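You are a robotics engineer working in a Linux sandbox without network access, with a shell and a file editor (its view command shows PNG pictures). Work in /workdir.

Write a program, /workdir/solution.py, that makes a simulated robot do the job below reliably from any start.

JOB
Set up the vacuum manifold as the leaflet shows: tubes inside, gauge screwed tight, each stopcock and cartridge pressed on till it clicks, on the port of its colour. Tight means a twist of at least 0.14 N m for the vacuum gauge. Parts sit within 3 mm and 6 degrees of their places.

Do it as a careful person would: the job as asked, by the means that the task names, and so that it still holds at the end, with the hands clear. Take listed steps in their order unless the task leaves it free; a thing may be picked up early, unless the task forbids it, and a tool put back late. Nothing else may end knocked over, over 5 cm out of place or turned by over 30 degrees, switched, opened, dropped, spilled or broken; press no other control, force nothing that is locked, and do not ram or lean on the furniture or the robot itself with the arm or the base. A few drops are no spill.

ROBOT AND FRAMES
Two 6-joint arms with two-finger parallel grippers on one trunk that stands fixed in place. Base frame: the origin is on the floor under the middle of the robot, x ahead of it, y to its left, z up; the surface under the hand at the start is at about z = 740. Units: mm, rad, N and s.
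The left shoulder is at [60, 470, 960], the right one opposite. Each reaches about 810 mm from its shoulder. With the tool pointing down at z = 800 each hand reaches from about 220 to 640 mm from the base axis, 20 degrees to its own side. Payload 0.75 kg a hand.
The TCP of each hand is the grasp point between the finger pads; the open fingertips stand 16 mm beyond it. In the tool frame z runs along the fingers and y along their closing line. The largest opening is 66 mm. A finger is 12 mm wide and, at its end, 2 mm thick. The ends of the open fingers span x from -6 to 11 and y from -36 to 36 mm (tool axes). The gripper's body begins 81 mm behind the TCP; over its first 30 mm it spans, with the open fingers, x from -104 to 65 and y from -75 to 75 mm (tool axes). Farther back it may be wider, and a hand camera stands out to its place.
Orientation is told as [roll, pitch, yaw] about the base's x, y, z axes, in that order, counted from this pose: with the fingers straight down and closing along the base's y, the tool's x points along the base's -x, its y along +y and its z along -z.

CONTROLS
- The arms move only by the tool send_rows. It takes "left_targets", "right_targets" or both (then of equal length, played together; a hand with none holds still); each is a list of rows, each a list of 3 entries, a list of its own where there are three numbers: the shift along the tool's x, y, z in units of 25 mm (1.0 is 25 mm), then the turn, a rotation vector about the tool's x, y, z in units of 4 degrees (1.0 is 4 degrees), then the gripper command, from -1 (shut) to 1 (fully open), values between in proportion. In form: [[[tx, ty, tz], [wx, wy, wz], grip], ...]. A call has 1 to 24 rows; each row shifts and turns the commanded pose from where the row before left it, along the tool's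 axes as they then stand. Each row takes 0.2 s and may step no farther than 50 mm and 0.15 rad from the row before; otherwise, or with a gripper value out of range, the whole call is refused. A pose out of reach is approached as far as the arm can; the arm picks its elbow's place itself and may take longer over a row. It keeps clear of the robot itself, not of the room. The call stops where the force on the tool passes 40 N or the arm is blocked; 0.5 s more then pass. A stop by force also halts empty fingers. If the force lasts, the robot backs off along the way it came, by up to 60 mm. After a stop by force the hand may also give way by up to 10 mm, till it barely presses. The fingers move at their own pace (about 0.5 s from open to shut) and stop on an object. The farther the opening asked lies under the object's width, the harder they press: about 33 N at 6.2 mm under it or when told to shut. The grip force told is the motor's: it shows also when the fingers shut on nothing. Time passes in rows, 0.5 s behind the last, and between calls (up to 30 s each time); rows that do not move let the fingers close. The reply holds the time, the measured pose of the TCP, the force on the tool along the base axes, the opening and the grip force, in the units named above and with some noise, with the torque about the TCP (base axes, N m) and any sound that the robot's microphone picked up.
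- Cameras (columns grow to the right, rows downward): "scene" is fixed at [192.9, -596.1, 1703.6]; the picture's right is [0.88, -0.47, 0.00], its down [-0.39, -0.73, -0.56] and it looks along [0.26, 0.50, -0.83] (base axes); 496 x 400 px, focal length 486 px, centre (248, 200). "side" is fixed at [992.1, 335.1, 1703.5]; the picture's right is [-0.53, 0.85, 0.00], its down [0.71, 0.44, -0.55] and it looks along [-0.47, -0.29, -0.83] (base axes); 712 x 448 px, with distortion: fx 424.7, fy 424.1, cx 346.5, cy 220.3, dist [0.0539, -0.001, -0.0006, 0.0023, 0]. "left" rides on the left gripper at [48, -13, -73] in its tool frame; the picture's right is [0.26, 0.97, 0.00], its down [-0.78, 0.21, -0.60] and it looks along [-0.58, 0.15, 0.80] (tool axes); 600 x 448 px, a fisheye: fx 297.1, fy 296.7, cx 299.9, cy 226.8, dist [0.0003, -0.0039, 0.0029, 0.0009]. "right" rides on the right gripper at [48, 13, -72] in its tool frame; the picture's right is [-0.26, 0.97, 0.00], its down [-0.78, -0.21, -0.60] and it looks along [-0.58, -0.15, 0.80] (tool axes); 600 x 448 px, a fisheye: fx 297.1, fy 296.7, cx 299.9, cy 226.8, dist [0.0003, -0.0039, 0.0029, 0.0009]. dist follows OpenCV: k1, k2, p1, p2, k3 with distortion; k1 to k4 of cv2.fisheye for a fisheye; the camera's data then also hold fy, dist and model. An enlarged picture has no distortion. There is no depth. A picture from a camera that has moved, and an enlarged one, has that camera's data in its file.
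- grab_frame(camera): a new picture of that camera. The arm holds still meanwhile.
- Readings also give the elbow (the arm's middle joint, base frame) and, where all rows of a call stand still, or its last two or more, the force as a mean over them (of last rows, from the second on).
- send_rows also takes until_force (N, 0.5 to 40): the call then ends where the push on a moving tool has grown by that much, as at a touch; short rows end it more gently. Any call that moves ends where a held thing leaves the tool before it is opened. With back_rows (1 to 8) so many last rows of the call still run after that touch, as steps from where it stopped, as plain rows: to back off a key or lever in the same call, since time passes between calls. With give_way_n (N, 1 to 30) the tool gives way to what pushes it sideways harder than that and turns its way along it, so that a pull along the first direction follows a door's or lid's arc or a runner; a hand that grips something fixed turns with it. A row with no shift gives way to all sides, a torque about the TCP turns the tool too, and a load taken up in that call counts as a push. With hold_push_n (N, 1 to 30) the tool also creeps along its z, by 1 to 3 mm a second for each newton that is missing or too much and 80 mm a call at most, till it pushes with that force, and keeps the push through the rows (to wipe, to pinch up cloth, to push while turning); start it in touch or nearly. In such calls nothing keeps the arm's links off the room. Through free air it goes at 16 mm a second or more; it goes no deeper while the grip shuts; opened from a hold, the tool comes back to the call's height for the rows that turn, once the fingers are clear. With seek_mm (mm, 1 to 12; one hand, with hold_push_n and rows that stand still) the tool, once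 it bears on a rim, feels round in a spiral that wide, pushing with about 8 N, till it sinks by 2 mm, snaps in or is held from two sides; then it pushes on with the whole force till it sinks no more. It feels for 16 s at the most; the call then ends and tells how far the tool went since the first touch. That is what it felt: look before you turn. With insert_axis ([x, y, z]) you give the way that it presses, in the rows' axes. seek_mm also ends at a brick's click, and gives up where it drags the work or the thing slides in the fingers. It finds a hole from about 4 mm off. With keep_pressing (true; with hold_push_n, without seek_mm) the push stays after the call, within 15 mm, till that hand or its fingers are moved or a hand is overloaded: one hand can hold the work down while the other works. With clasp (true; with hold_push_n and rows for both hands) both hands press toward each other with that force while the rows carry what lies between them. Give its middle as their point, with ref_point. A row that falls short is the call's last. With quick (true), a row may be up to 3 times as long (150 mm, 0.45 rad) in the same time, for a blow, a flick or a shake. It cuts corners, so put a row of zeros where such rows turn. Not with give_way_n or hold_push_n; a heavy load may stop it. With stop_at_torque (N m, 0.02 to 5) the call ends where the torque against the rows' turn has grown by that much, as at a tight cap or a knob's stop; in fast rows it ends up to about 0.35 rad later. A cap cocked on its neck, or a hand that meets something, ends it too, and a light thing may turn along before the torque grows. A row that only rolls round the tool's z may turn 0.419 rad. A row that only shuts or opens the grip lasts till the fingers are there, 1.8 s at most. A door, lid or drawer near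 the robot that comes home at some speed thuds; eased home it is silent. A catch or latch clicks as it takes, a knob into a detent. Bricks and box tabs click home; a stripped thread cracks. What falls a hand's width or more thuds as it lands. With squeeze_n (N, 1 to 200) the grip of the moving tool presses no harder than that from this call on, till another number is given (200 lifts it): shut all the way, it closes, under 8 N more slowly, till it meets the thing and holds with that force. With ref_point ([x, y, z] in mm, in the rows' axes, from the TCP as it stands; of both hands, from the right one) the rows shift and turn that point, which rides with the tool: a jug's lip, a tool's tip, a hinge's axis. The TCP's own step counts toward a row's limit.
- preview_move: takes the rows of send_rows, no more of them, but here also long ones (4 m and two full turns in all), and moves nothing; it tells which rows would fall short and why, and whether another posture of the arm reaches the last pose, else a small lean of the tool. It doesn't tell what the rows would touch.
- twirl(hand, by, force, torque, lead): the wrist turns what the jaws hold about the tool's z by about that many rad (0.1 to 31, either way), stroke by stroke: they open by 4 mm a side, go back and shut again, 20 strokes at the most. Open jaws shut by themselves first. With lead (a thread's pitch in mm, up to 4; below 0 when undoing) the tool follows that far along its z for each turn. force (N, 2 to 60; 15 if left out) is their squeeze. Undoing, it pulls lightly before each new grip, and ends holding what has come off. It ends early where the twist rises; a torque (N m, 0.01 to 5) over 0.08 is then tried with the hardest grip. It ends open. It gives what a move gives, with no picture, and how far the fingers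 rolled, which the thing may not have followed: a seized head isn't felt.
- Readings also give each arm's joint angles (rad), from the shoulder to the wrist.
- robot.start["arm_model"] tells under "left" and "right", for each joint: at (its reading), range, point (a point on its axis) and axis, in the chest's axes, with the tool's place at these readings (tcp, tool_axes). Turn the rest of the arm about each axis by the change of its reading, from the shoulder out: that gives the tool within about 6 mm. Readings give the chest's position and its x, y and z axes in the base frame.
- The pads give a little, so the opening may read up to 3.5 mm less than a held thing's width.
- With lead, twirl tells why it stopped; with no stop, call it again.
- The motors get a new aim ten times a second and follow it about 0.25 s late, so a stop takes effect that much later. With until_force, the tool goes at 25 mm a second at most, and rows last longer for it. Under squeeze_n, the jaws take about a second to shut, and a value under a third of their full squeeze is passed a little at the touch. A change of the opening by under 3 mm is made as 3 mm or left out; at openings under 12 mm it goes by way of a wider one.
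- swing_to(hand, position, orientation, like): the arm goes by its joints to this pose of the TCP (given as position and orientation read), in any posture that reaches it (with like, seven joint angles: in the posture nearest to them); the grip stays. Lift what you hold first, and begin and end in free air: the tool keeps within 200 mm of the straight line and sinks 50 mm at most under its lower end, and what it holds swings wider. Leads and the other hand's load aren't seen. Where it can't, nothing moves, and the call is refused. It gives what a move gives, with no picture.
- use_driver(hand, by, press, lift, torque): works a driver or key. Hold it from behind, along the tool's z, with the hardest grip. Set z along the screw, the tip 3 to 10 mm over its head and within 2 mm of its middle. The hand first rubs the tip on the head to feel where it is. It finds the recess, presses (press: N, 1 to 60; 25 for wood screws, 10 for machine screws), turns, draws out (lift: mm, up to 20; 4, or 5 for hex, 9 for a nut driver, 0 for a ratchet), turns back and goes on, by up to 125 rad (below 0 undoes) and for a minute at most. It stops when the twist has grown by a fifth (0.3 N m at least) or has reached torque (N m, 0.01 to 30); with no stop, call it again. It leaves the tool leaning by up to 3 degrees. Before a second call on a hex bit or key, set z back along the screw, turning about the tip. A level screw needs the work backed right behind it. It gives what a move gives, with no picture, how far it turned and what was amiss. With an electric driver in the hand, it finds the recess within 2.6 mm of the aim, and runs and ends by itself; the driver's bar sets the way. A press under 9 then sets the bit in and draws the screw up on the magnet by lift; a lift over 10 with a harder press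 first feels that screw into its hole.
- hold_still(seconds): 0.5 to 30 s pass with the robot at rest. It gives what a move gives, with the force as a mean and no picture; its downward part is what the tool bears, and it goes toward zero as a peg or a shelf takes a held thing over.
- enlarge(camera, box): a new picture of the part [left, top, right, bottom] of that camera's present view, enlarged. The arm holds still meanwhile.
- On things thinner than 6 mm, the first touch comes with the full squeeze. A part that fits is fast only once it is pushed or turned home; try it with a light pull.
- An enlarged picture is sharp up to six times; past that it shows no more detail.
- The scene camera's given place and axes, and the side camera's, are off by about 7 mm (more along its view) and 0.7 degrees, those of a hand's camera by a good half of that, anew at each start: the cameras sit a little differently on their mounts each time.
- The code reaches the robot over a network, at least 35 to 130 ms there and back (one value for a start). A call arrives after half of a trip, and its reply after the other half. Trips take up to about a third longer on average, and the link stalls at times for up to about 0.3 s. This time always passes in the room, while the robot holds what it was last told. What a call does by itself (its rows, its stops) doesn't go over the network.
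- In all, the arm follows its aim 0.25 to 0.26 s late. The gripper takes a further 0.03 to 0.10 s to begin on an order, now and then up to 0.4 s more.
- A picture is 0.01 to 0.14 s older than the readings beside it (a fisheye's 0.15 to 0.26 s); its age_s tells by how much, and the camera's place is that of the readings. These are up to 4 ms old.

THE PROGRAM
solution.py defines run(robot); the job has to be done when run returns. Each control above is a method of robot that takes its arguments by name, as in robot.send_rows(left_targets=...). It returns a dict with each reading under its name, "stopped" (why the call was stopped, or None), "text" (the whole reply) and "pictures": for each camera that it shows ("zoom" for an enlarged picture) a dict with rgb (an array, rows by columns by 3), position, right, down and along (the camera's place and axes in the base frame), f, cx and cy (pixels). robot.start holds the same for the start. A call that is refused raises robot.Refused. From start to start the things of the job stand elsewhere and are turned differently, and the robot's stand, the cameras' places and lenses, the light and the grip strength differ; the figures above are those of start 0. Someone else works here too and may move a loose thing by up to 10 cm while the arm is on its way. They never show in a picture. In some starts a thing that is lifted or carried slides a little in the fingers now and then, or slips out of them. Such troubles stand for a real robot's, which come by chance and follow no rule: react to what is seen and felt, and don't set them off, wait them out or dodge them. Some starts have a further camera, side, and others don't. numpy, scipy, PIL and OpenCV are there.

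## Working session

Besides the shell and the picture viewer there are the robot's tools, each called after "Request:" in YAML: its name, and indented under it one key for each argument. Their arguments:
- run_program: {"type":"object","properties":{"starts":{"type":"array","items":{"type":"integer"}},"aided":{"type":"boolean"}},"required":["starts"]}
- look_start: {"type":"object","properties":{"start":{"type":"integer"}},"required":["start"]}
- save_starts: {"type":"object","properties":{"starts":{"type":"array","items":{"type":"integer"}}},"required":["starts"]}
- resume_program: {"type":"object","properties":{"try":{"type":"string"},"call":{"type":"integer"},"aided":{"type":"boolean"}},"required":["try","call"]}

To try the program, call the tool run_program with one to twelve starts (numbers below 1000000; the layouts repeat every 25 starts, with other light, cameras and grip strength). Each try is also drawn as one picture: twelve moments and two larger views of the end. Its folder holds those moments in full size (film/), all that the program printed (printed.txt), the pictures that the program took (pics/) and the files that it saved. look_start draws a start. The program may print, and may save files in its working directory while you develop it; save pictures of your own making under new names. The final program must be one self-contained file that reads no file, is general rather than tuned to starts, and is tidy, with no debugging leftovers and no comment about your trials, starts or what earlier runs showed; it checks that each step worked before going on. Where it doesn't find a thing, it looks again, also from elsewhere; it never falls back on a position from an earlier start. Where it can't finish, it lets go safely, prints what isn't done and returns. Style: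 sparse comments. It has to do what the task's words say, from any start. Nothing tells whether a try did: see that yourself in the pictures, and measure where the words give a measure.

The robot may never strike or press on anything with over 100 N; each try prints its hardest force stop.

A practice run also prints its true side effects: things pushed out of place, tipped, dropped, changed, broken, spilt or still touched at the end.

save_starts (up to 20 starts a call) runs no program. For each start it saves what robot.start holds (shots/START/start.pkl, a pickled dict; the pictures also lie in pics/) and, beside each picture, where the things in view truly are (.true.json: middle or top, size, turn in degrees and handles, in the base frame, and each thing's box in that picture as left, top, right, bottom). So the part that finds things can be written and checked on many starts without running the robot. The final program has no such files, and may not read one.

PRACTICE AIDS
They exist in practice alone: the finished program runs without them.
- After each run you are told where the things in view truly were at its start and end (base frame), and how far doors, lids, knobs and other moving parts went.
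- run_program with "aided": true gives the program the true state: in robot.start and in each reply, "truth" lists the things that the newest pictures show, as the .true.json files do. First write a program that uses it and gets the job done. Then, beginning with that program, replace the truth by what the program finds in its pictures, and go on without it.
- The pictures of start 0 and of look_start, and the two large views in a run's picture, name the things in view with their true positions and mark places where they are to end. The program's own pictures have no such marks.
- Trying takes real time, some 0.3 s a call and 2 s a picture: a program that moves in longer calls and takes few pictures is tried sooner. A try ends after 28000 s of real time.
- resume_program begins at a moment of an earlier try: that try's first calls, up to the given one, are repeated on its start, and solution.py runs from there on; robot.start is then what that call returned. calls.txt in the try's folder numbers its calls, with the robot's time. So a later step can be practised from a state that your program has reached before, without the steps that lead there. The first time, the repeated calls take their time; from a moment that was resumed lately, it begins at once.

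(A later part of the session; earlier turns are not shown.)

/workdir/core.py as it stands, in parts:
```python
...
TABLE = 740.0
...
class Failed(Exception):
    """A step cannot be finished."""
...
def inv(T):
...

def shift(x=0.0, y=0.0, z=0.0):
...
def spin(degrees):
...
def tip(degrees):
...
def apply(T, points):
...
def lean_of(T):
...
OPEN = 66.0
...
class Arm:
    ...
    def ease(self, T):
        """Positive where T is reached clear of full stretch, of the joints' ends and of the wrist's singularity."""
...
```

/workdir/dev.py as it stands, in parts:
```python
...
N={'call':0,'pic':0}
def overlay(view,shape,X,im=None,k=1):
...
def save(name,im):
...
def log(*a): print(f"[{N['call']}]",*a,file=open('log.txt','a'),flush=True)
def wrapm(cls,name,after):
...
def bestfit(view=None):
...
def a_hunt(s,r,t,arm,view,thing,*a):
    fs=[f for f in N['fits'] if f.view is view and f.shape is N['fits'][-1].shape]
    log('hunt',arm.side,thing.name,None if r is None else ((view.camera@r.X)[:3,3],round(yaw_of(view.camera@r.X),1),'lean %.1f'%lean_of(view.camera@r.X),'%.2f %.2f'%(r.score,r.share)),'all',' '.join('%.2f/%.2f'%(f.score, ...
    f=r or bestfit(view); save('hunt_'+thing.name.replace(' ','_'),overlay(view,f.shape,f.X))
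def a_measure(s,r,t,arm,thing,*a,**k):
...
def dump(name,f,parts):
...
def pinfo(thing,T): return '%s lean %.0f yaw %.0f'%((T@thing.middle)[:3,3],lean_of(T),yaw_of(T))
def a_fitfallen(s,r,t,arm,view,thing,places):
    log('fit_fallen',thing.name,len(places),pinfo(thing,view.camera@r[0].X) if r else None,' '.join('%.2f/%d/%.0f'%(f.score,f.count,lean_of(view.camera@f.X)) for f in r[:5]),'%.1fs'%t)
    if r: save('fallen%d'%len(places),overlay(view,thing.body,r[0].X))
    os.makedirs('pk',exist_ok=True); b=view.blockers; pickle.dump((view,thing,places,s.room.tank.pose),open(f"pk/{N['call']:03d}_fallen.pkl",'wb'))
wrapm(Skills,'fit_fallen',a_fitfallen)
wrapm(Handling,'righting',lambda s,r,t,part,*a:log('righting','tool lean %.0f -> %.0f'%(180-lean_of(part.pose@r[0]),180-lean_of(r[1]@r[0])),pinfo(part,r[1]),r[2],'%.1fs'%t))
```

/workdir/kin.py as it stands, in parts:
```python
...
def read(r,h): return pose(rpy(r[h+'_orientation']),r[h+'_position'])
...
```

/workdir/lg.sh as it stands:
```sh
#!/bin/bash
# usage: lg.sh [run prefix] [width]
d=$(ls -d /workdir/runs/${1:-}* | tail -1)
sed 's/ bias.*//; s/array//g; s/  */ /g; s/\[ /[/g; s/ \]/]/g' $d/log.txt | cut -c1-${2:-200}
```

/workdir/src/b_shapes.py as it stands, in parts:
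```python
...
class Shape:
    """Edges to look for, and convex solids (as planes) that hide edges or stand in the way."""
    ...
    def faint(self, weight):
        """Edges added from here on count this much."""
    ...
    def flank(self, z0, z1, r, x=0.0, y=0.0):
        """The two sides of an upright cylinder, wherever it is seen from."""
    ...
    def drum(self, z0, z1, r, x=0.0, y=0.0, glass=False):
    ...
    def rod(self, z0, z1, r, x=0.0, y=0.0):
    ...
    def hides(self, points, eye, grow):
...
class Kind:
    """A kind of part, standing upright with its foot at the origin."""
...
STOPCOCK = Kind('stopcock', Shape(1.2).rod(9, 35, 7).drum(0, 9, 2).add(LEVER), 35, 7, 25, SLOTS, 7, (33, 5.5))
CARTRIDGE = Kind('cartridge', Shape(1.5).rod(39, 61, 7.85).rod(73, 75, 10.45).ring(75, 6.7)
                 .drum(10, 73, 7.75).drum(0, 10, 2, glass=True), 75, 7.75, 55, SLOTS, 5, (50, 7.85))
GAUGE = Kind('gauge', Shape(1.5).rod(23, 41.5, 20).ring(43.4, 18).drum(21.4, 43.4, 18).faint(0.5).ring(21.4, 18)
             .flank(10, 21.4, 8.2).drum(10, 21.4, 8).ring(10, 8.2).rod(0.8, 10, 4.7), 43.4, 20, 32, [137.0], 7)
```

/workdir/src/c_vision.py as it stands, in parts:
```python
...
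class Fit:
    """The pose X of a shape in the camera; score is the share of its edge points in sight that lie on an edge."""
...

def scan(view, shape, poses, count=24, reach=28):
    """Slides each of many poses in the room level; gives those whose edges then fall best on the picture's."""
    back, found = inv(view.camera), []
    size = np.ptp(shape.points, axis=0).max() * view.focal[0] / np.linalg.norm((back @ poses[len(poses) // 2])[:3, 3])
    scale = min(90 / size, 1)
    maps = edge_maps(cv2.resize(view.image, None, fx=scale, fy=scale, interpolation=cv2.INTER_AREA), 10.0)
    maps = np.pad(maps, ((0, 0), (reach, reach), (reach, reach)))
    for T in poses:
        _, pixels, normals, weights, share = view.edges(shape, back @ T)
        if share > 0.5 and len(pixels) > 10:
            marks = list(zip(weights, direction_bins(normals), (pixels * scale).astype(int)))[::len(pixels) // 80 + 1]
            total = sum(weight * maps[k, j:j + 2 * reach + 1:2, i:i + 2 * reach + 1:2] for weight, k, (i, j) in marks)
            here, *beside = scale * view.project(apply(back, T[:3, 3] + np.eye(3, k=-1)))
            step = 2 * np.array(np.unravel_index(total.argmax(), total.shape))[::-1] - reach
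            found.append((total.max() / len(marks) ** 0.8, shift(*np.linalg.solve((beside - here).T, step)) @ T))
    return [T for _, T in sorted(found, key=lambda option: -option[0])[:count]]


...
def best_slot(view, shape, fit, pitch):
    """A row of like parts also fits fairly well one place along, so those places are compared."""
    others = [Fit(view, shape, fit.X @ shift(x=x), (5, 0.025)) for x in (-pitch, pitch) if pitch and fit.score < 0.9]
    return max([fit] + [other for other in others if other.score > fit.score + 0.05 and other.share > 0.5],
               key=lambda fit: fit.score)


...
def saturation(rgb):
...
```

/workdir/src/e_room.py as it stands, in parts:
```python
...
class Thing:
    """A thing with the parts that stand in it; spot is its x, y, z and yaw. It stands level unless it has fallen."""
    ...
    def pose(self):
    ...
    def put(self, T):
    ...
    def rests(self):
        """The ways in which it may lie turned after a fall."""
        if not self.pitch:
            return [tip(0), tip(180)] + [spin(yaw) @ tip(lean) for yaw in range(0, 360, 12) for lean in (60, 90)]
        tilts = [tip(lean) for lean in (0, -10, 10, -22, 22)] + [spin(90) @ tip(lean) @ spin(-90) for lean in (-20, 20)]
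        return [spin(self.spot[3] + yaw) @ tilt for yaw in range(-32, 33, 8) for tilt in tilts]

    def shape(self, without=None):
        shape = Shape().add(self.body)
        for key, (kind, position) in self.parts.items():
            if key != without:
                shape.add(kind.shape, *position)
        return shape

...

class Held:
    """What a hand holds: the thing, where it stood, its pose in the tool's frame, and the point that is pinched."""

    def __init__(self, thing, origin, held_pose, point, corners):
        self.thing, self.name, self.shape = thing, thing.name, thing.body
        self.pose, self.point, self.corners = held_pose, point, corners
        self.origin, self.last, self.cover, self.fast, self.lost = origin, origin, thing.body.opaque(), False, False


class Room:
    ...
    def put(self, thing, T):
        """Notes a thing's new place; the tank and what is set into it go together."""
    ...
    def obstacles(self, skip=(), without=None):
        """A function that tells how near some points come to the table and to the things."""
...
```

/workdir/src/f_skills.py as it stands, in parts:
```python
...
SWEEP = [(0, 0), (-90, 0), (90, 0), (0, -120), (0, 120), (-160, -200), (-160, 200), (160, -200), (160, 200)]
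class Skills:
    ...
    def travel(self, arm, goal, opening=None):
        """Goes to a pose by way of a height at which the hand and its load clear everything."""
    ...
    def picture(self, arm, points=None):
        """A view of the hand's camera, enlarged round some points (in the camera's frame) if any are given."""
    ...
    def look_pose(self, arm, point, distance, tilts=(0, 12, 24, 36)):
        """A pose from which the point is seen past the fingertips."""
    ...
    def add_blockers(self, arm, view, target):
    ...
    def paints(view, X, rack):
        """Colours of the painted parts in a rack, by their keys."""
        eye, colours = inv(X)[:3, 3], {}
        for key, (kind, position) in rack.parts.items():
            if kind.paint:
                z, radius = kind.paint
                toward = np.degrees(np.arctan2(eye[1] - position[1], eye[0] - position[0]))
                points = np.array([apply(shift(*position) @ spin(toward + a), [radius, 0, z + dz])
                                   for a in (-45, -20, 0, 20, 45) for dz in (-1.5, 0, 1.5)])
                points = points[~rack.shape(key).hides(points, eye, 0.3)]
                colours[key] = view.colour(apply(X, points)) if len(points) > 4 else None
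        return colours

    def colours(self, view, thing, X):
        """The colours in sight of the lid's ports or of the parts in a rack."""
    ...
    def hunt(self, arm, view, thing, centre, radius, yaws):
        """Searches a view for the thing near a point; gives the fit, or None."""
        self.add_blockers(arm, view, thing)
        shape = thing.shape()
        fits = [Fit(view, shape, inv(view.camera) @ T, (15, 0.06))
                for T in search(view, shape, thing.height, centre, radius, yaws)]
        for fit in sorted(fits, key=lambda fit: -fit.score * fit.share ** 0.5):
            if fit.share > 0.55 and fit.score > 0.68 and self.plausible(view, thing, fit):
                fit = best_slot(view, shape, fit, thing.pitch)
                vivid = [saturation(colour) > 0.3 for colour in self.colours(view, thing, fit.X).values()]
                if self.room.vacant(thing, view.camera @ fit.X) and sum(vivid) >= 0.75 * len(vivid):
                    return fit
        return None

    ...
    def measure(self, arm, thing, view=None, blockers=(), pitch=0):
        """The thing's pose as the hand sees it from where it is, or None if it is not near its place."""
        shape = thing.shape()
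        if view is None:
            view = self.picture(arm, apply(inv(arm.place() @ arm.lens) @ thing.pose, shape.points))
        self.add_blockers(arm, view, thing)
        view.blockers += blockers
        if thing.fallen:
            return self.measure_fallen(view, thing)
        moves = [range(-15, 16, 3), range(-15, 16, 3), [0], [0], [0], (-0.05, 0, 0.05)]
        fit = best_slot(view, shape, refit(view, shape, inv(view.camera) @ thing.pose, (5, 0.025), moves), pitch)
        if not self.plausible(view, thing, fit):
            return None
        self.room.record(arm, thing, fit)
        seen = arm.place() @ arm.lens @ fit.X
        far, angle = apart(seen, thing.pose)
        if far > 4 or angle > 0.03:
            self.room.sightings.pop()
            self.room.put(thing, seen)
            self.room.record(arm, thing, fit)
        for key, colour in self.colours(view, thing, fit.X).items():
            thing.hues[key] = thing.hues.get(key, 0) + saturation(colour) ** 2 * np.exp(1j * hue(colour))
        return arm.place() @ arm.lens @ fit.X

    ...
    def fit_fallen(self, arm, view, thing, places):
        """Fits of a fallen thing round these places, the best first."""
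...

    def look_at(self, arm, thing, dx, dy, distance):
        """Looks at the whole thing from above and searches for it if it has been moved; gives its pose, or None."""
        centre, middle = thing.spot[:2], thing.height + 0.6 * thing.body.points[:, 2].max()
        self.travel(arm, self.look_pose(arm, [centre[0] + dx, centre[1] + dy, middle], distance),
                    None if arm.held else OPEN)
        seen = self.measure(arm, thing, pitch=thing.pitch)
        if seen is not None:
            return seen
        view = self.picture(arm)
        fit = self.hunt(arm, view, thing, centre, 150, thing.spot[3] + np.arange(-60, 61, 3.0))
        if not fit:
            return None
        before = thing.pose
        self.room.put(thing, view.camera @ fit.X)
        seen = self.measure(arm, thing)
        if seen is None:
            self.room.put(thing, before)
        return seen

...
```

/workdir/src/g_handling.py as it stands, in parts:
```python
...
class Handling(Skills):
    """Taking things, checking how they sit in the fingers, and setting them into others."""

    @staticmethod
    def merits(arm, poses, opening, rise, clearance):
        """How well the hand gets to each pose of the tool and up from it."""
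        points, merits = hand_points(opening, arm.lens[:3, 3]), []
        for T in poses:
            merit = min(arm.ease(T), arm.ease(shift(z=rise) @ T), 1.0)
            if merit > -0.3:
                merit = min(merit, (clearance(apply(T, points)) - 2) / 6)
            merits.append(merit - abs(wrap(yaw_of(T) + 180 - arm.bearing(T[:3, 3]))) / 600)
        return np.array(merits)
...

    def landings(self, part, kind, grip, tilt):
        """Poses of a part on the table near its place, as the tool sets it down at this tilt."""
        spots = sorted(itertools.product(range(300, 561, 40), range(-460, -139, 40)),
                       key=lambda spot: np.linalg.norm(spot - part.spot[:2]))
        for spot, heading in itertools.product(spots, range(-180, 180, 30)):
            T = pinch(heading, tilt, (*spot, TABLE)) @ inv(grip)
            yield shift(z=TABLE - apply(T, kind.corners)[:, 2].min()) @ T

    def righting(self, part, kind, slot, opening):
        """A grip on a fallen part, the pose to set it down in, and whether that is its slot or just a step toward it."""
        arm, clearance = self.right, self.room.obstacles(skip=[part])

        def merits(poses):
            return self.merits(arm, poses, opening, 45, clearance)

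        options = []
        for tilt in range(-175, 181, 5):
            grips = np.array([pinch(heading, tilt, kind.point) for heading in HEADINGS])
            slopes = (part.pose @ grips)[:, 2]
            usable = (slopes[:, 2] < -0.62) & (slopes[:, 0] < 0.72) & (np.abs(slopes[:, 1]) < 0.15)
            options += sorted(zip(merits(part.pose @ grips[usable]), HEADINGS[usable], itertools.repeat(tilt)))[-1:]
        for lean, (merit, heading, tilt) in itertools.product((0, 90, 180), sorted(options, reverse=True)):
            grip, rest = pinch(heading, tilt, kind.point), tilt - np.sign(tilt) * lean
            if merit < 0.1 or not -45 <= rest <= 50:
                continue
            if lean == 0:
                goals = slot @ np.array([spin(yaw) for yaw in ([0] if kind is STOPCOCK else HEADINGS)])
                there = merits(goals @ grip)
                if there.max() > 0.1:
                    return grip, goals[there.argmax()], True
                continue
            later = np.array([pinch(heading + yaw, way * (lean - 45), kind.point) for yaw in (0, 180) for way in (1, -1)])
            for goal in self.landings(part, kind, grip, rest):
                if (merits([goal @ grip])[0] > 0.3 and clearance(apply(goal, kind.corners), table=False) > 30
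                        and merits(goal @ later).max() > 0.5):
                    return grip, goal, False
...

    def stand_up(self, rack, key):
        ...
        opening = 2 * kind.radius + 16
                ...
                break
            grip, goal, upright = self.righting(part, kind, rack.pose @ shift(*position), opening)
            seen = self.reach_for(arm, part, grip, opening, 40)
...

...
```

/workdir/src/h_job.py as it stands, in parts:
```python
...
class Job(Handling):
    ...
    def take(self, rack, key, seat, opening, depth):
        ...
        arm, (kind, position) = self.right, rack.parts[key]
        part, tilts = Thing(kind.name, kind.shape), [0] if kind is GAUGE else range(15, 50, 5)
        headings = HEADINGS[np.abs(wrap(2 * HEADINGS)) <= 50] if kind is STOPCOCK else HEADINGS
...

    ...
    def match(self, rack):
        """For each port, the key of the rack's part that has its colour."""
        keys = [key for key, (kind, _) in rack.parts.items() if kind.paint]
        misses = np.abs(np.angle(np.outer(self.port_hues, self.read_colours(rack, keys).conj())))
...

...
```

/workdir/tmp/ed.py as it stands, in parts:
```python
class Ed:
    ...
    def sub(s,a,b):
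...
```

View /workdir/tmp/a.png

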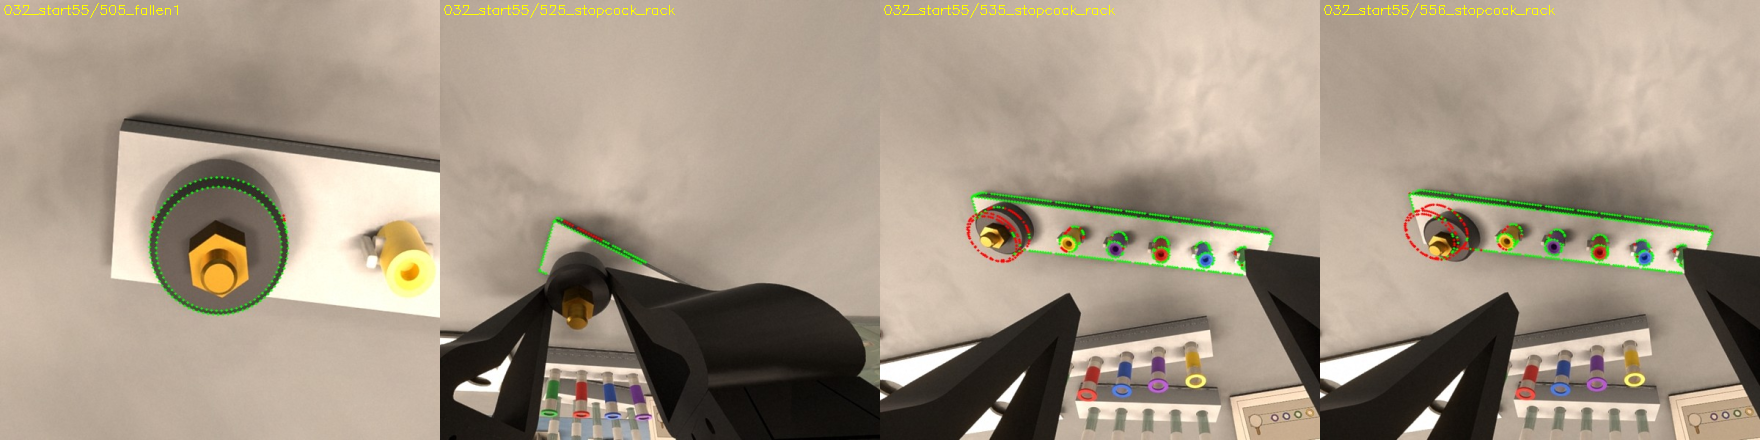

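```bash
cd /workdir && PYTHONPATH=tmp python3 - <<'E'
from ed import Ed
e=Ed('src/b_shapes.py')
s=open('src/b_shapes.py').read()
s=s[:s.index("GAUGE = Kind")]+'''GAUGE = Kind('gauge', Shape(1.5).rod(23, 42.2, 20).ring(43.4, 18).drum(21, 43.4, 18).faint(0.5).ring(21, 18)
             .rod(0.8, 10, 4.95).faint(0.3).flank(10, 21, 8.7).drum(10, 21, 8.2).ring(10, 8.7),
             43.4, 20, 32, [137.0], 7, (12, 8.2))


'''
open('src/b_shapes.py','w').write(s)
e=Ed('src/e_room.py')
e.sub('''        if not self.pitch:
            return [tip(0), tip(180)] + [spin(yaw) @ tip(lean) for yaw in range(0, 360, 12) for lean in (60, 90)]
        tilts''','''        tilts''')
e.sub('''class Held:''','''class Part(Thing):
    """A part that is out of its rack."""

    def __init__(self, kind):
        super().__init__(kind.name, kind.shape)
        self.kind = kind

    def rests(self):
        return [tip(0), tip(180)] + [spin(yaw) @ tip(lean) for yaw in range(0, 360, 12) for lean in (60, 90)]

    def credit(self, view, X):
        """Tells one end from the other by whether the paint or brass shows where it should."""
        if self.kind.paint is None:
            return 1.0
        ring = Shape(1).ring(*self.kind.paint).points
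        ring = ring[~self.body.hides(ring, inv(X)[:3, 3], -2)] * [0.85, 0.85, 1]
        colour = view.colour(apply(X, ring)) if len(ring) > 10 else None
        return 0.5 if colour is None else float(saturation(colour) > 0.35)


class Held:''')
e.sub('''    def shape(self, without=None):''','''    def credit(self, view, X):
        return 1.0

    def shape(self, without=None):''')
e=Ed('src/f_skills.py')
e.sub('''            if kind.paint:
                z, radius''','''            if kind in (STOPCOCK, CARTRIDGE):
                z, radius''')
s=open('src/f_skills.py').read()
a=s.index("    @staticmethod\n    def measure_fallen"); b=s.index("    def look_at(self")
s=s[:a]+'''    def fit_fallen(self, view, thing, poses, count, sigma):
        """Fits of a fallen thing near these poses, the best first."""
        fits = [Fit(view, thing.body, inv(view.camera) @ T, sigma, frame=thing.middle)
                for T in scan(view, thing.body, poses, count)]
        merits = [(fit.score - 0.45) * fit.total * thing.credit(view, fit.X) * (fit.share > 0.25) for fit in fits]
        return [fits[i] for i in np.argsort(merits)[::-1] if merits[i] > 0]

    def close_up(self, arm, thing, T):
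        middle = (T @ thing.middle)[:3, 3]
        return self.picture(arm, apply(inv(arm.place() @ arm.lens), 2 * apply(T, thing.body.points) - middle))

    def measure_fallen(self, arm, thing):
        view = self.close_up(arm, thing, thing.pose)
        self.add_blockers(arm, view, thing)
        fits = self.fit_fallen(view, thing, [shift(z=z) @ thing.pose for z in (-8, -4, 0, 4, 8)], 5, (6, 0.1))
        if not fits or fits[0].score < 0.6:
            return None
        thing.put(view.camera @ fits[0].X)
        return thing.pose

    def find_fallen(self, arm, thing):
        """Searches round the place of the fall, and looks closely at the likeliest finds; gives the thing's pose."""
        tiles = np.array(list(itertools.product(range(-150, 151, 50), repeat=2)))
        for centre in (thing.pose @ thing.middle)[:2, 3] + SWEEP:
            look = self.look_pose(arm, [*centre, TABLE + 50], 270)
            if arm.ease(look) < 0:
                continue
            self.travel(arm, look, OPEN)
            view, places = self.picture(arm), []
            self.add_blockers(arm, view, thing)
            for fit in self.fit_fallen(view, thing, self.room.lying(thing, centre + tiles), 30, (10, 0.2)):
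                place = (view.camera @ fit.X @ thing.middle)[:2, 3]
                if len(places) < 3 and all(np.linalg.norm(place - other) > 25 for other in places):
                    places.append(place)
                    close = self.close_up(arm, thing, view.camera @ fit.X)
                    close.blockers = view.blockers
                    fits = self.fit_fallen(close, thing, self.room.lying(thing, [place]), 30, (10, 0.2))
                    if fits and fits[0].score > 0.68 and fits[0].count > 50:
                        thing.put(close.camera @ fits[0].X)
                        return thing.pose
        raise Failed(f'the {thing.name} is not found after its fall')

'''+s[b:]
open('src/f_skills.py','w').write(s)
e=Ed('src/f_skills.py')
e.sub('''        if thing.fallen:
            return self.measure_fallen(view, thing)
''','')
e.sub('''        shape = thing.shape()
        if view is None:''','''        if thing.fallen:
            return self.measure_fallen(arm, thing)
        shape = thing.shape()
        if view is None:''')
e=Ed('src/c_vision.py')
e.sub("def scan(view, shape, poses, count=24, reach=28):","def scan(view, shape, poses, count, reach=28):")
e.sub("        if share > 0.5 and len(pixels) > 10:","        if share > 0.25 and len(pixels) > 10:")
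e.sub('''    """A row of like parts also fits fairly well one place along, so those places are compared."""
    others = [Fit(view, shape, fit.X @ shift(x=x), (5, 0.025)) for x in (-pitch, pitch) if pitch and fit.score < 0.9]
''','''    """A row of like parts also fits fairly well one place along or end for end, so those poses are compared."""
    turned = shift(x=shape.points[:, 0].min() + shape.points[:, 0].max()) @ spin(180)
    others = [Fit(view, shape, fit.X @ way @ shift(x=x), (5, 0.025))
              for way in (np.eye(4), turned) for x in (-pitch, 0, pitch) if pitch and fit.score < 0.9]
''')
e=Ed('src/g_handling.py')
e.sub('''    def landings(self, part, kind, grip, tilt):''','''    @staticmethod
    def landings(part, grip, tilt):''')
e.sub("yield shift(z=TABLE - apply(T, kind.corners)[:, 2].min()) @ T","yield shift(z=TABLE - apply(T, part.kind.corners)[:, 2].min()) @ T")
e.sub("def righting(self, part, kind, slot, opening):","def righting(self, part, slot, opening):")
e.sub('''        arm, clearance = self.right, self.room.obstacles(skip=[part])
''','''        arm, kind, clearance = self.right, part.kind, self.room.obstacles(skip=[part])
        lying = shift(z=max(TABLE - apply(part.pose, part.body.points)[:, 2].min(), 0)) @ part.pose
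''')
e.sub("slopes = (part.pose @ grips)[:, 2]","slopes = (lying @ grips)[:, 2]")
e.sub("merits(part.pose @ grips[usable])","merits(lying @ grips[usable])")
e.sub("self.landings(part, kind, grip, rest)","self.landings(part, grip, rest)")
e.sub("self.righting(part, kind, rack.pose","self.righting(part, rack.pose")
e=Ed('src/h_job.py')
e.sub("part, tilts = Thing(kind.name, kind.shape),","part, tilts = Part(kind),")
e.sub("keys = [key for key, (kind, _) in rack.parts.items() if kind.paint]","keys = [key for key, (kind, _) in rack.parts.items() if kind is not GAUGE]")
s=open('dev.py').read()
a=s.index("def a_fitfallen"); b=s.index("wrapm(Skills,'fit_fallen'")
s=s[:a]+'''def a_fitfallen(s,r,t,view,thing,poses,count,sigma):
    n=len(poses); N['last']=r[0] if r else N['fits'][-1]
    if n>5: log('fit_fallen',thing.name,n,pinfo(thing,view.camera@r[0].X) if r else None,' '.join('%.2f/%d/%.0f'%(f.score,f.count,lean_of(view.camera@f.X)) for f in r[:4]),'%.1fs'%t)
    if r and n>5: save('fallen%d'%n,overlay(view,thing.body,r[0].X))
    os.makedirs('pk',exist_ok=True); pickle.dump((view,thing,np.array(poses,np.float32)),open(f"pk/{N['call']:03d}_fallen.pkl",'wb'))
'''+s[b:]
s=s.replace("""    f=r or bestfit(view); save(""","""    log('   best',[(round(f.score,2),round(lean_of(view.camera@f.X)),round((view.camera@f.X)[2,3]),[round(float(saturation(c)),2) for c in s.colours(view,thing,f.X).values()]) for f in sorted(fs,key=lambda f:-f.score*f.share**.5)[:1]])
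    f=r or bestfit(view); save(""")
open('dev.py','w').write(s)
E
./build.sh
```

```text
(no output)
```

Request:
run_program:
  starts: [28,55,56,58]
  aided: true

```text
start 28: the program ran to its end; ended at 376 s after 232 calls; force stops 0; side effects: none; picture: runs/033_start28/film.png
truly, at the start (base frame, mm): manifold tank middle [525.0, 33.0, 793.0], turned -71.0 degrees; tube carrier middle [401.0, 353.0, 786.0], turned -109.0 degrees; manifold lid middle [626.0, 368.0, 763.0], turned -92.0 degrees; collection tube middle [674.0, -257.0, 787.0], turned -95.0 degrees; collection tube middle [670.0, -297.0, 787.0], turned -95.0 degrees; collection tube middle [666.0, -337.0, 787.0], turned -95.0 degrees; collection tube middle [663.0, -376.0, 787.0], turned -95.0 degrees; collection tube middle [659.0, -416.0, 787.0], turned -95.0 degrees; red stopcock middle [341.0, -257.0, 764.0], turned -58.0 degrees; red cartridge middle [567.0, -380.0, 782.0], turned -89.0 degrees; yellow stopcock middle [383.0, -325.0, 764.0], turned -58.0 degrees; yellow cartridge middle [566.0, -260.0, 782.0], turned -89.0 degrees; green stopcock middle [299.0, -189.0, 764.0], turned -58.0 degrees; green cartridge middle [568.0, -420.0, 782.0], turned -89.0 degrees; blue stopcock middle [320.0, -223.0, 764.0], turned -58.0 degrees; blue cartridge middle [567.0, -340.0, 782.0], turned -89.0 degrees
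truly, at the end (base frame, mm): manifold tank middle [525.0, 33.0, 793.0], turned -71.0 degrees; tube carrier middle [401.0, 353.0, 786.0], turned -109.0 degrees; manifold lid middle [626.0, 368.0, 763.0], turned -92.0 degrees; collection tube middle [674.0, -257.0, 787.0], turned -95.0 degrees; collection tube middle [670.0, -297.0, 787.0], turned -95.0 degrees; collection tube middle [666.0, -337.0, 787.0], turned -95.0 degrees; collection tube middle [663.0, -376.0, 787.0], turned -95.0 degrees; collection tube middle [659.0, -416.0, 787.0], turned -95.0 degrees; red stopcock middle [341.0, -257.0, 764.0], turned -58.0 degrees; red cartridge middle [567.0, -380.0, 782.0], turned -89.0 degrees; yellow stopcock middle [383.0, -325.0, 764.0], turned -58.0 degrees; yellow cartridge middle [566.0, -260.0, 782.0], turned -89.0 degrees; green stopcock middle [299.0, -189.0, 764.0], turned -58.0 degrees; green cartridge middle [568.0, -420.0, 782.0], turned -89.0 degrees; blue stopcock middle [320.0, -223.0, 764.0], turned -58.0 degrees; blue cartridge middle [567.0, -340.0, 782.0], turned -89.0 degrees
Trying again: a gauge could not be taken
Trying again: a gauge could not be taken
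Trying again: a gauge could not be taken
Trying again: a gauge could not be taken
AT 0 232 ^^^^^^^^^
  File "/workdir/core.py", line 1669, in take
    raise Failed(f'a {kind.name} could not be taken')
core.Failed: a gauge could not be taken

start 55: the program ran to its end; ended at 1648 s after 380 calls; force stops 0; side effects: none; picture: runs/033_start55/film.png
truly, at the start (base frame, mm): manifold tank middle [485.0, 64.0, 793.0], turned -88.0 degrees; tube carrier middle [430.0, 339.0, 786.0], turned -67.0 degrees; manifold lid middle [627.0, 363.0, 763.0], turned -91.0 degrees; collection tube middle [687.0, -268.0, 787.0], turned -107.0 degrees; collection tube middle [675.0, -306.0, 787.0], turned -107.0 degrees; collection tube middle [663.0, -344.0, 787.0], turned -107.0 degrees; collection tube middle [651.0, -382.0, 787.0], turned -107.0 degrees; collection tube middle [640.0, -420.0, 787.0], turned -107.0 degrees; red stopcock middle [426.0, -266.0, 764.0], turned -111.0 degrees; red cartridge middle [548.0, -380.0, 782.0], turned -93.0 degrees; yellow stopcock middle [397.0, -341.0, 764.0], turned -111.0 degrees; yellow cartridge middle [554.0, -260.0, 782.0], turned -93.0 degrees; green stopcock middle [455.0, -191.0, 764.0], turned -111.0 degrees; green cartridge middle [546.0, -420.0, 782.0], turned -93.0 degrees; blue stopcock middle [440.0, -229.0, 764.0], turned -111.0 degrees; blue cartridge middle [550.0, -340.0, 782.0], turned -93.0 degrees
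truly, at the end (base frame, mm): manifold tank middle [485.0, 64.0, 793.0], turned -88.0 degrees; tube carrier middle [430.0, 339.0, 786.0], turned -67.0 degrees; manifold lid middle [627.0, 363.0, 763.0], turned -91.0 degrees; collection tube middle [687.0, -268.0, 787.0], turned -107.0 degrees; collection tube middle [675.0, -306.0, 787.0], turned -107.0 degrees; collection tube middle [663.0, -344.0, 787.0], turned -107.0 degrees; collection tube middle [651.0, -382.0, 787.0], turned -107.0 degrees; collection tube middle [640.0, -420.0, 787.0], turned -107.0 degrees; red stopcock middle [425.0, -266.0, 764.0], turned -111.0 degrees; red cartridge middle [548.0, -380.0, 782.0], turned -93.0 degrees; yellow stopcock middle [396.0, -341.0, 764.0], turned -111.0 degrees; yellow cartridge middle [554.0, -260.0, 782.0], turned -93.0 degrees; green stopcock middle [454.0, -192.0, 764.0], turned -111.0 degrees; green cartridge middle [546.0, -420.0, 782.0], turned -93.0 degrees; blue stopcock middle [440.0, -229.0, 764.0], turned -111.0 degrees; blue cartridge middle [550.0, -340.0, 782.0], turned -93.0 degrees
Trying again: test drop
ok 141
Trying again: test drop
ok 179
Trying again: test drop
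Trying again: the gauge is not found after its fall
Trying again: the gauge is not found after its fall
Trying again: the gauge is not found after its fall
AT 2 380 e.py", line 1161, in find_fallen
    raise Failed(f'the {thing.name} is not found after its fall')
core.Failed: the gauge is not found after its fall

start 56: the program ran to its end; ended at 999 s after 284 calls; force stops 0; side effects: none; picture: runs/033_start56/film.png
truly, at the start (base frame, mm): manifold tank middle [513.0, 50.0, 793.0], turned -95.0 degrees; tube carrier middle [493.0, 382.0, 786.0], turned -92.0 degrees; manifold lid middle [626.0, 377.0, 763.0], turned -92.0 degrees; collection tube middle [632.0, -212.0, 787.0], turned -84.0 degrees; collection tube middle [636.0, -252.0, 787.0], turned -84.0 degrees; collection tube middle [640.0, -292.0, 787.0], turned -84.0 degrees; collection tube middle [644.0, -332.0, 787.0], turned -84.0 degrees; collection tube middle [648.0, -371.0, 787.0], turned -84.0 degrees; red stopcock middle [367.0, -256.0, 764.0], turned -109.0 degrees; red cartridge middle [562.0, -323.0, 782.0], turned -87.0 degrees; yellow stopcock middle [340.0, -332.0, 764.0], turned -109.0 degrees; yellow cartridge middle [557.0, -203.0, 782.0], turned -87.0 degrees; green stopcock middle [393.0, -181.0, 764.0], turned -109.0 degrees; green cartridge middle [564.0, -363.0, 782.0], turned -87.0 degrees; blue stopcock middle [380.0, -218.0, 764.0], turned -109.0 degrees; blue cartridge middle [560.0, -283.0, 782.0], turned -87.0 degrees
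truly, at the end (base frame, mm): manifold tank middle [513.0, 50.0, 793.0], turned -95.0 degrees; tube carrier middle [493.0, 382.0, 786.0], turned -92.0 degrees; manifold lid middle [626.0, 377.0, 763.0], turned -92.0 degrees; collection tube middle [632.0, -212.0, 787.0], turned -84.0 degrees; collection tube middle [636.0, -252.0, 787.0], turned -84.0 degrees; collection tube middle [640.0, -292.0, 787.0], turned -84.0 degrees; collection tube middle [644.0, -332.0, 787.0], turned -84.0 degrees; collection tube middle [648.0, -371.0, 787.0], turned -84.0 degrees; red stopcock middle [366.0, -257.0, 764.0], turned -109.0 degrees; red cartridge middle [562.0, -323.0, 782.0], turned -87.0 degrees; yellow stopcock middle [340.0, -333.0, 764.0], turned -109.0 degrees; yellow cartridge middle [557.0, -203.0, 782.0], turned -87.0 degrees; green stopcock middle [393.0, -182.0, 764.0], turned -109.0 degrees; green cartridge middle [564.0, -363.0, 782.0], turned -87.0 degrees; blue stopcock middle [379.0, -220.0, 764.0], turned -109.0 degrees; blue cartridge middle [560.0, -283.0, 782.0], turned -87.0 degrees
Trying again: test drop
Trying again: the stopcock rack is not seen past the gauge
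Trying again: the stopcock rack is not seen past the gauge
Trying again: the gauge has slipped out of the fingers
AT 0 284 e.py", line 1161, in find_fallen
    raise Failed(f'the {thing.name} is not found after its fall')
core.Failed: the gauge is not found after its fall

start 58: the program ran to its end; ended at 1828 s after 623 calls; force stops 0; side effects: sp gauge is still touched; picture: runs/033_start58/film.png
truly, at the start (base frame, mm): manifold tank middle [509.0, 68.0, 793.0], turned -61.0 degrees; tube carrier middle [480.0, 378.0, 786.0], turned -87.0 degrees; manifold lid middle [626.0, 365.0, 763.0], turned -91.0 degrees; collection tube middle [662.0, -187.0, 787.0], turned -94.0 degrees; collection tube middle [659.0, -227.0, 787.0], turned -94.0 degrees; collection tube middle [656.0, -267.0, 787.0], turned -94.0 degrees; collection tube middle [653.0, -307.0, 787.0], turned -94.0 degrees; collection tube middle [650.0, -347.0, 787.0], turned -94.0 degrees; red stopcock middle [424.0, -201.0, 764.0], turned -96.0 degrees; red cartridge middle [573.0, -328.0, 782.0], turned -81.0 degrees; yellow stopcock middle [416.0, -281.0, 764.0], turned -96.0 degrees; yellow cartridge middle [554.0, -209.0, 782.0], turned -81.0 degrees; green stopcock middle [433.0, -122.0, 764.0], turned -96.0 degrees; green cartridge middle [580.0, -367.0, 782.0], turned -81.0 degrees; blue stopcock middle [429.0, -162.0, 764.0], turned -96.0 degrees; blue cartridge middle [567.0, -288.0, 782.0], turned -81.0 degrees
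truly, at the end (base frame, mm): manifold tank middle [509.0, 68.0, 793.0], turned -61.0 degrees; tube carrier middle [480.0, 378.0, 786.0], turned -87.0 degrees; manifold lid middle [626.0, 365.0, 763.0], turned -91.0 degrees; collection tube middle [662.0, -187.0, 787.0], turned -94.0 degrees; collection tube middle [659.0, -227.0, 787.0], turned -94.0 degrees; collection tube middle [656.0, -267.0, 787.0], turned -94.0 degrees; collection tube middle [653.0, -307.0, 787.0], turned -94.0 degrees; collection tube middle [650.0, -347.0, 787.0], turned -94.0 degrees; red stopcock middle [423.0, -204.0, 764.0], turned -97.0 degrees; red cartridge middle [576.0, -327.0, 782.0], turned -80.0 degrees; yellow stopcock middle [414.0, -283.0, 764.0], turned -96.0 degrees; yellow cartridge middle [555.0, -209.0, 782.0], turned -81.0 degrees; green stopcock middle [432.0, -124.0, 764.0], turned -97.0 degrees; green cartridge middle [580.0, -367.0, 782.0], turned -81.0 degrees; blue stopcock middle [428.0, -164.0, 764.0], turned -97.0 degrees; blue cartridge middle [567.0, -288.0, 782.0], turned -81.0 degrees
Trying again: test drop
Trying again: the stopcock rack is not seen past the gauge
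ok 220
Trying again: test drop
Trying again: the gauge has slipped out of the fingers
ok 361
Trying again: test drop
Trying again: the stopcock rack is not seen past the gauge
Trying again: the stopcock rack is not seen past the gauge
Trying again: the stopcock rack is not seen past the gauge
AT 2 623 1293, in present
    raise Failed(f'the {thing.name} is not seen past the {arm.held.name}')
core.Failed: the stopcock rack is not seen past the gauge
```

```bash
cd /workdir; ./lg.sh 033_start28 230 | grep -B1 -A1 -E "stopcock rack|SLOT" | grep -v travel | head -9; for s in 55 56 58; do echo "## $s"; ./lg.sh 033_start$s 150 | grep -E "DROP|righting|RETRY|====|>>|FAIL|False" | grep -v "righting.*False$" | head -14; done
```

```text
[24] hunt right stopcock rack (([348.7, -282.9, 737.1]), 118.3, 'lean 3.4', '0.74 0.77') all 0.72/0.88 0.68/0.76 0.74/0.77 0.63/0.89 0.67/0.62 0.39/0.83 0.32/0.98 0.76/0.61 0.72/0.74 0.72/0.88 0.60/0.98 0.46/0.98 0.56/0.85 0.57/0.
[24] best [(0.72, 2, 740, [0.15, 0.22, 0.33, 0.38, 0.63])]
--
[26] SLOT switch 0.59 -> 0.67
[26] measure right stopcock rack (([346.4, -260.9, 740.4]), 118.6, 'lean 0.2') sc 0.67 sh 0.88 n 431 d [35.2 0.2 1.4] [1. 0.2 -0.3] 2.0s
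--
[38] measure right stopcock rack (([343.6, -252.6, 740.]), 122.4, 'lean 0.3') sc 0.72 sh 0.91 n 363 d [3.2 2.4 -0.7] [-0.4 0.1 -0.2] 1.2s
[39] slide right [270. -137. 818.2] miss [0.6 0.8 0.7] 0.1 deg gap 56.0 str 400 q5 0.89
[40] slide right [270. -137. 790.8] miss [-0. 0.6 0.5] 0.3 deg gap 56.0 str 397 q5 0.80
## 55
[36] ===== 0
[46] DROP gauge [379.4 -393. 866.]
[46] RETRY Lost('test drop')
[71] righting tool lean 24 -> 25 [300. -370.1 759.8] lean 90 yaw -127 False 0.2s
[102] righting tool lean 45 -> 45 [378.8 -392.3 769.] lean 0 yaw 78 True 0.1s
[141] ===== 1
[151] DROP gauge [375. -395.9 794.3]
[151] RETRY Lost('test drop')
[179] ===== 2
[188] >> send_rows None | heard: thud
[189] DROP gauge [380.3 -384.5 939.6]
[189] RETRY Lost('test drop')
[238] RETRY Failed('the gauge is not found after its fall')
[285] RETRY Failed('the gauge is not found after its fall')
## 56
[35] ===== 0
[46] DROP gauge [321.7 -387.7 779.6]
[46] RETRY Lost('test drop')
[58] righting tool lean 40 -> 50 [420. -370.1 759.9] lean 90 yaw -0 False 0.6s
[63] measure right gauge FAIL sc 0.27 sh 1.00 n 77 d [-0.3 3.6 -6.8] [0.3 -1.4 0.] 0.4s
[98] righting tool lean 45 -> 45 [326. -384.6 769.] lean 0 yaw -129 True 0.1s
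[111] measure right stopcock rack FAIL sc 0.46 sh 0.85 n 203 d [-0.5 0.5 -0.5] [-0. 0.1 -0.2] 0.8s
[118] measure right stopcock rack FAIL sc 0.44 sh 0.82 n 189 d [-0.5 0.1 -0.1] [-0. 0.1 -0.] 0.8s
[125] measure right stopcock rack FAIL sc 0.46 sh 0.81 n 202 d [-0.6 0.3 -0.5] [-0.1 0.2 -0.2] 0.8s
[128] RETRY Failed('the stopcock rack is not seen past the gauge')
[165] righting tool lean 45 -> 45 [324.8 -384.5 769.3] lean 0 yaw -130 True 0.1s
[182] measure right stopcock rack FAIL sc 0.41 sh 0.79 n 172 d [-0.8 0.4 -0.3] [0.1 0.2 -0.1] 0.8s
[189] measure right stopcock rack FAIL sc 0.43 sh 0.81 n 186 d [-0.7 0.3 -0.3] [-0.1 0.4 -0.1] 0.8s
[196] measure right stopcock rack FAIL sc 0.44 sh 0.81 n 191 d [-0.7 0.5 -0.3] [-0. 0.2 -0.1] 0.8s
## 58
[36] ===== 0
[46] DROP gauge [408.8 -339.4 780.1]
[46] RETRY Lost('test drop')
[58] righting tool lean 50 -> 40 [504.9 -428.6 759.8] lean 90 yaw 30 False 1.2s
[95] righting tool lean 45 -> 45 [410.8 -337.8 769.1] lean 0 yaw -117 True 0.1s
[98] measure right gauge FAIL sc 0.14 sh 1.00 n 31 d [-9.6 7.3 27.2] [0.9 0.9 -0.] 0.4s
[112] measure right gauge FAIL sc 0.56 sh 1.00 n 106 d [0.4 7.4 -2.7] [-0.1 -0.5 -0.] 0.4s
[120] measure right stopcock rack FAIL sc 0.48 sh 0.62 n 167 d [1.1 -4.7 -1.5] [0.2 0.4 0.5] 0.8s
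[127] measure right stopcock rack FAIL sc 0.53 sh 0.63 n 182 d [-0.7 -4.5 -4.2] [0.6 0.8 0.6] 0.8s
[134] measure right stopcock rack FAIL sc 0.61 sh 0.62 n 206 d [-0.8 -3.9 -2.9] [0.6 0.9 0.5] 0.8s
[137] RETRY Failed('the stopcock rack is not seen past the gauge')
[155] righting tool lean 44 -> 45 [410.3 -338.1 769.] lean 0 yaw -117 True 0.2s
[172] measure right gauge FAIL sc 0.58 sh 1.00 n 109 d [2.6 5.1 -2.6] [-2.1 -3.3 -0.] 0.4s
[180] measure right stopcock rack FAIL sc 0.56 sh 0.66 n 205 d [-0.4 -4.1 -3.2] [0.2 0.9 0.5] 0.6s
```

```bash
cd /workdir && ./lg.sh 033_start55 170 | awk -F'[][]' '($2>=188 && $2<=215)' | grep -v travel | head -14; grep -o '{"name": "vacuum gauge[^}]*}' runs/033_start55/truth.txt | tail -1 | cut -c1-200; python3 mont.py runs/033_start28/ov/024_hunt_stopcock_rack.jpg runs/033_start28/ov/026_stopcock_rack.jpg runs/033_start56/ov/111_stopcock_rack.jpg runs/033_start58/ov/120_stopcock_rack.jpg runs/033_start56/ov/063_gauge.jpg $(ls runs/033_start55/pics/*right.png | sed -n 12p) -o tmp/a.png -c 3 -s 480
```

```text
[188] >> send_rows None | heard: thud
[189] DROP gauge [380.3 -384.5 939.6]
[189] RETRY Lost('test drop')
[189] checkpoint retry189
[190] jaws [('right', 46.4, 46.4, 0.1, ([379. , -384.1, 983.9]))]
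[191] jaws [('right', 66.0, 65.9, 0.0, ([379.1, -384.2, 984.1]))]
[193] slide left [326.2 419.3 993.8] miss [-0.1 0. -0.1] 0.0 deg gap 65.9 str 356 q5 1.32
[194] slide right [378.5 -384.3 1023.1] miss [0.3 -0.1 -1.3] 0.1 deg gap 65.9 str 421 q5 1.40
[198] TRUTH [('manifold tank', [485.0, 64.0, 793.0], 0, -88.0)]
[200] fit_fallen gauge 3038 [382.6 -388.4 762.5] lean 5 yaw 0 0.77/60/5 0.57/37/59 0.55/33/56 0.50/34/55 18.2s
[201] fit_fallen gauge 62 [384.5 -387.6 768.6] lean 4 yaw 0 0.48/103/4 1.7s
[203] fit_fallen gauge 3038 [385.4 -387.9 766.4] lean 3 yaw 0 0.79/50/3 0.60/31/57 0.58/32/59 0.56/29/58 17.3s
[204] fit_fallen gauge 62 [383.5 -387. 774.4] lean 0 yaw -0 0.57/129/0 2.0s
[205] fit_fallen gauge 62 None 2.2s
```

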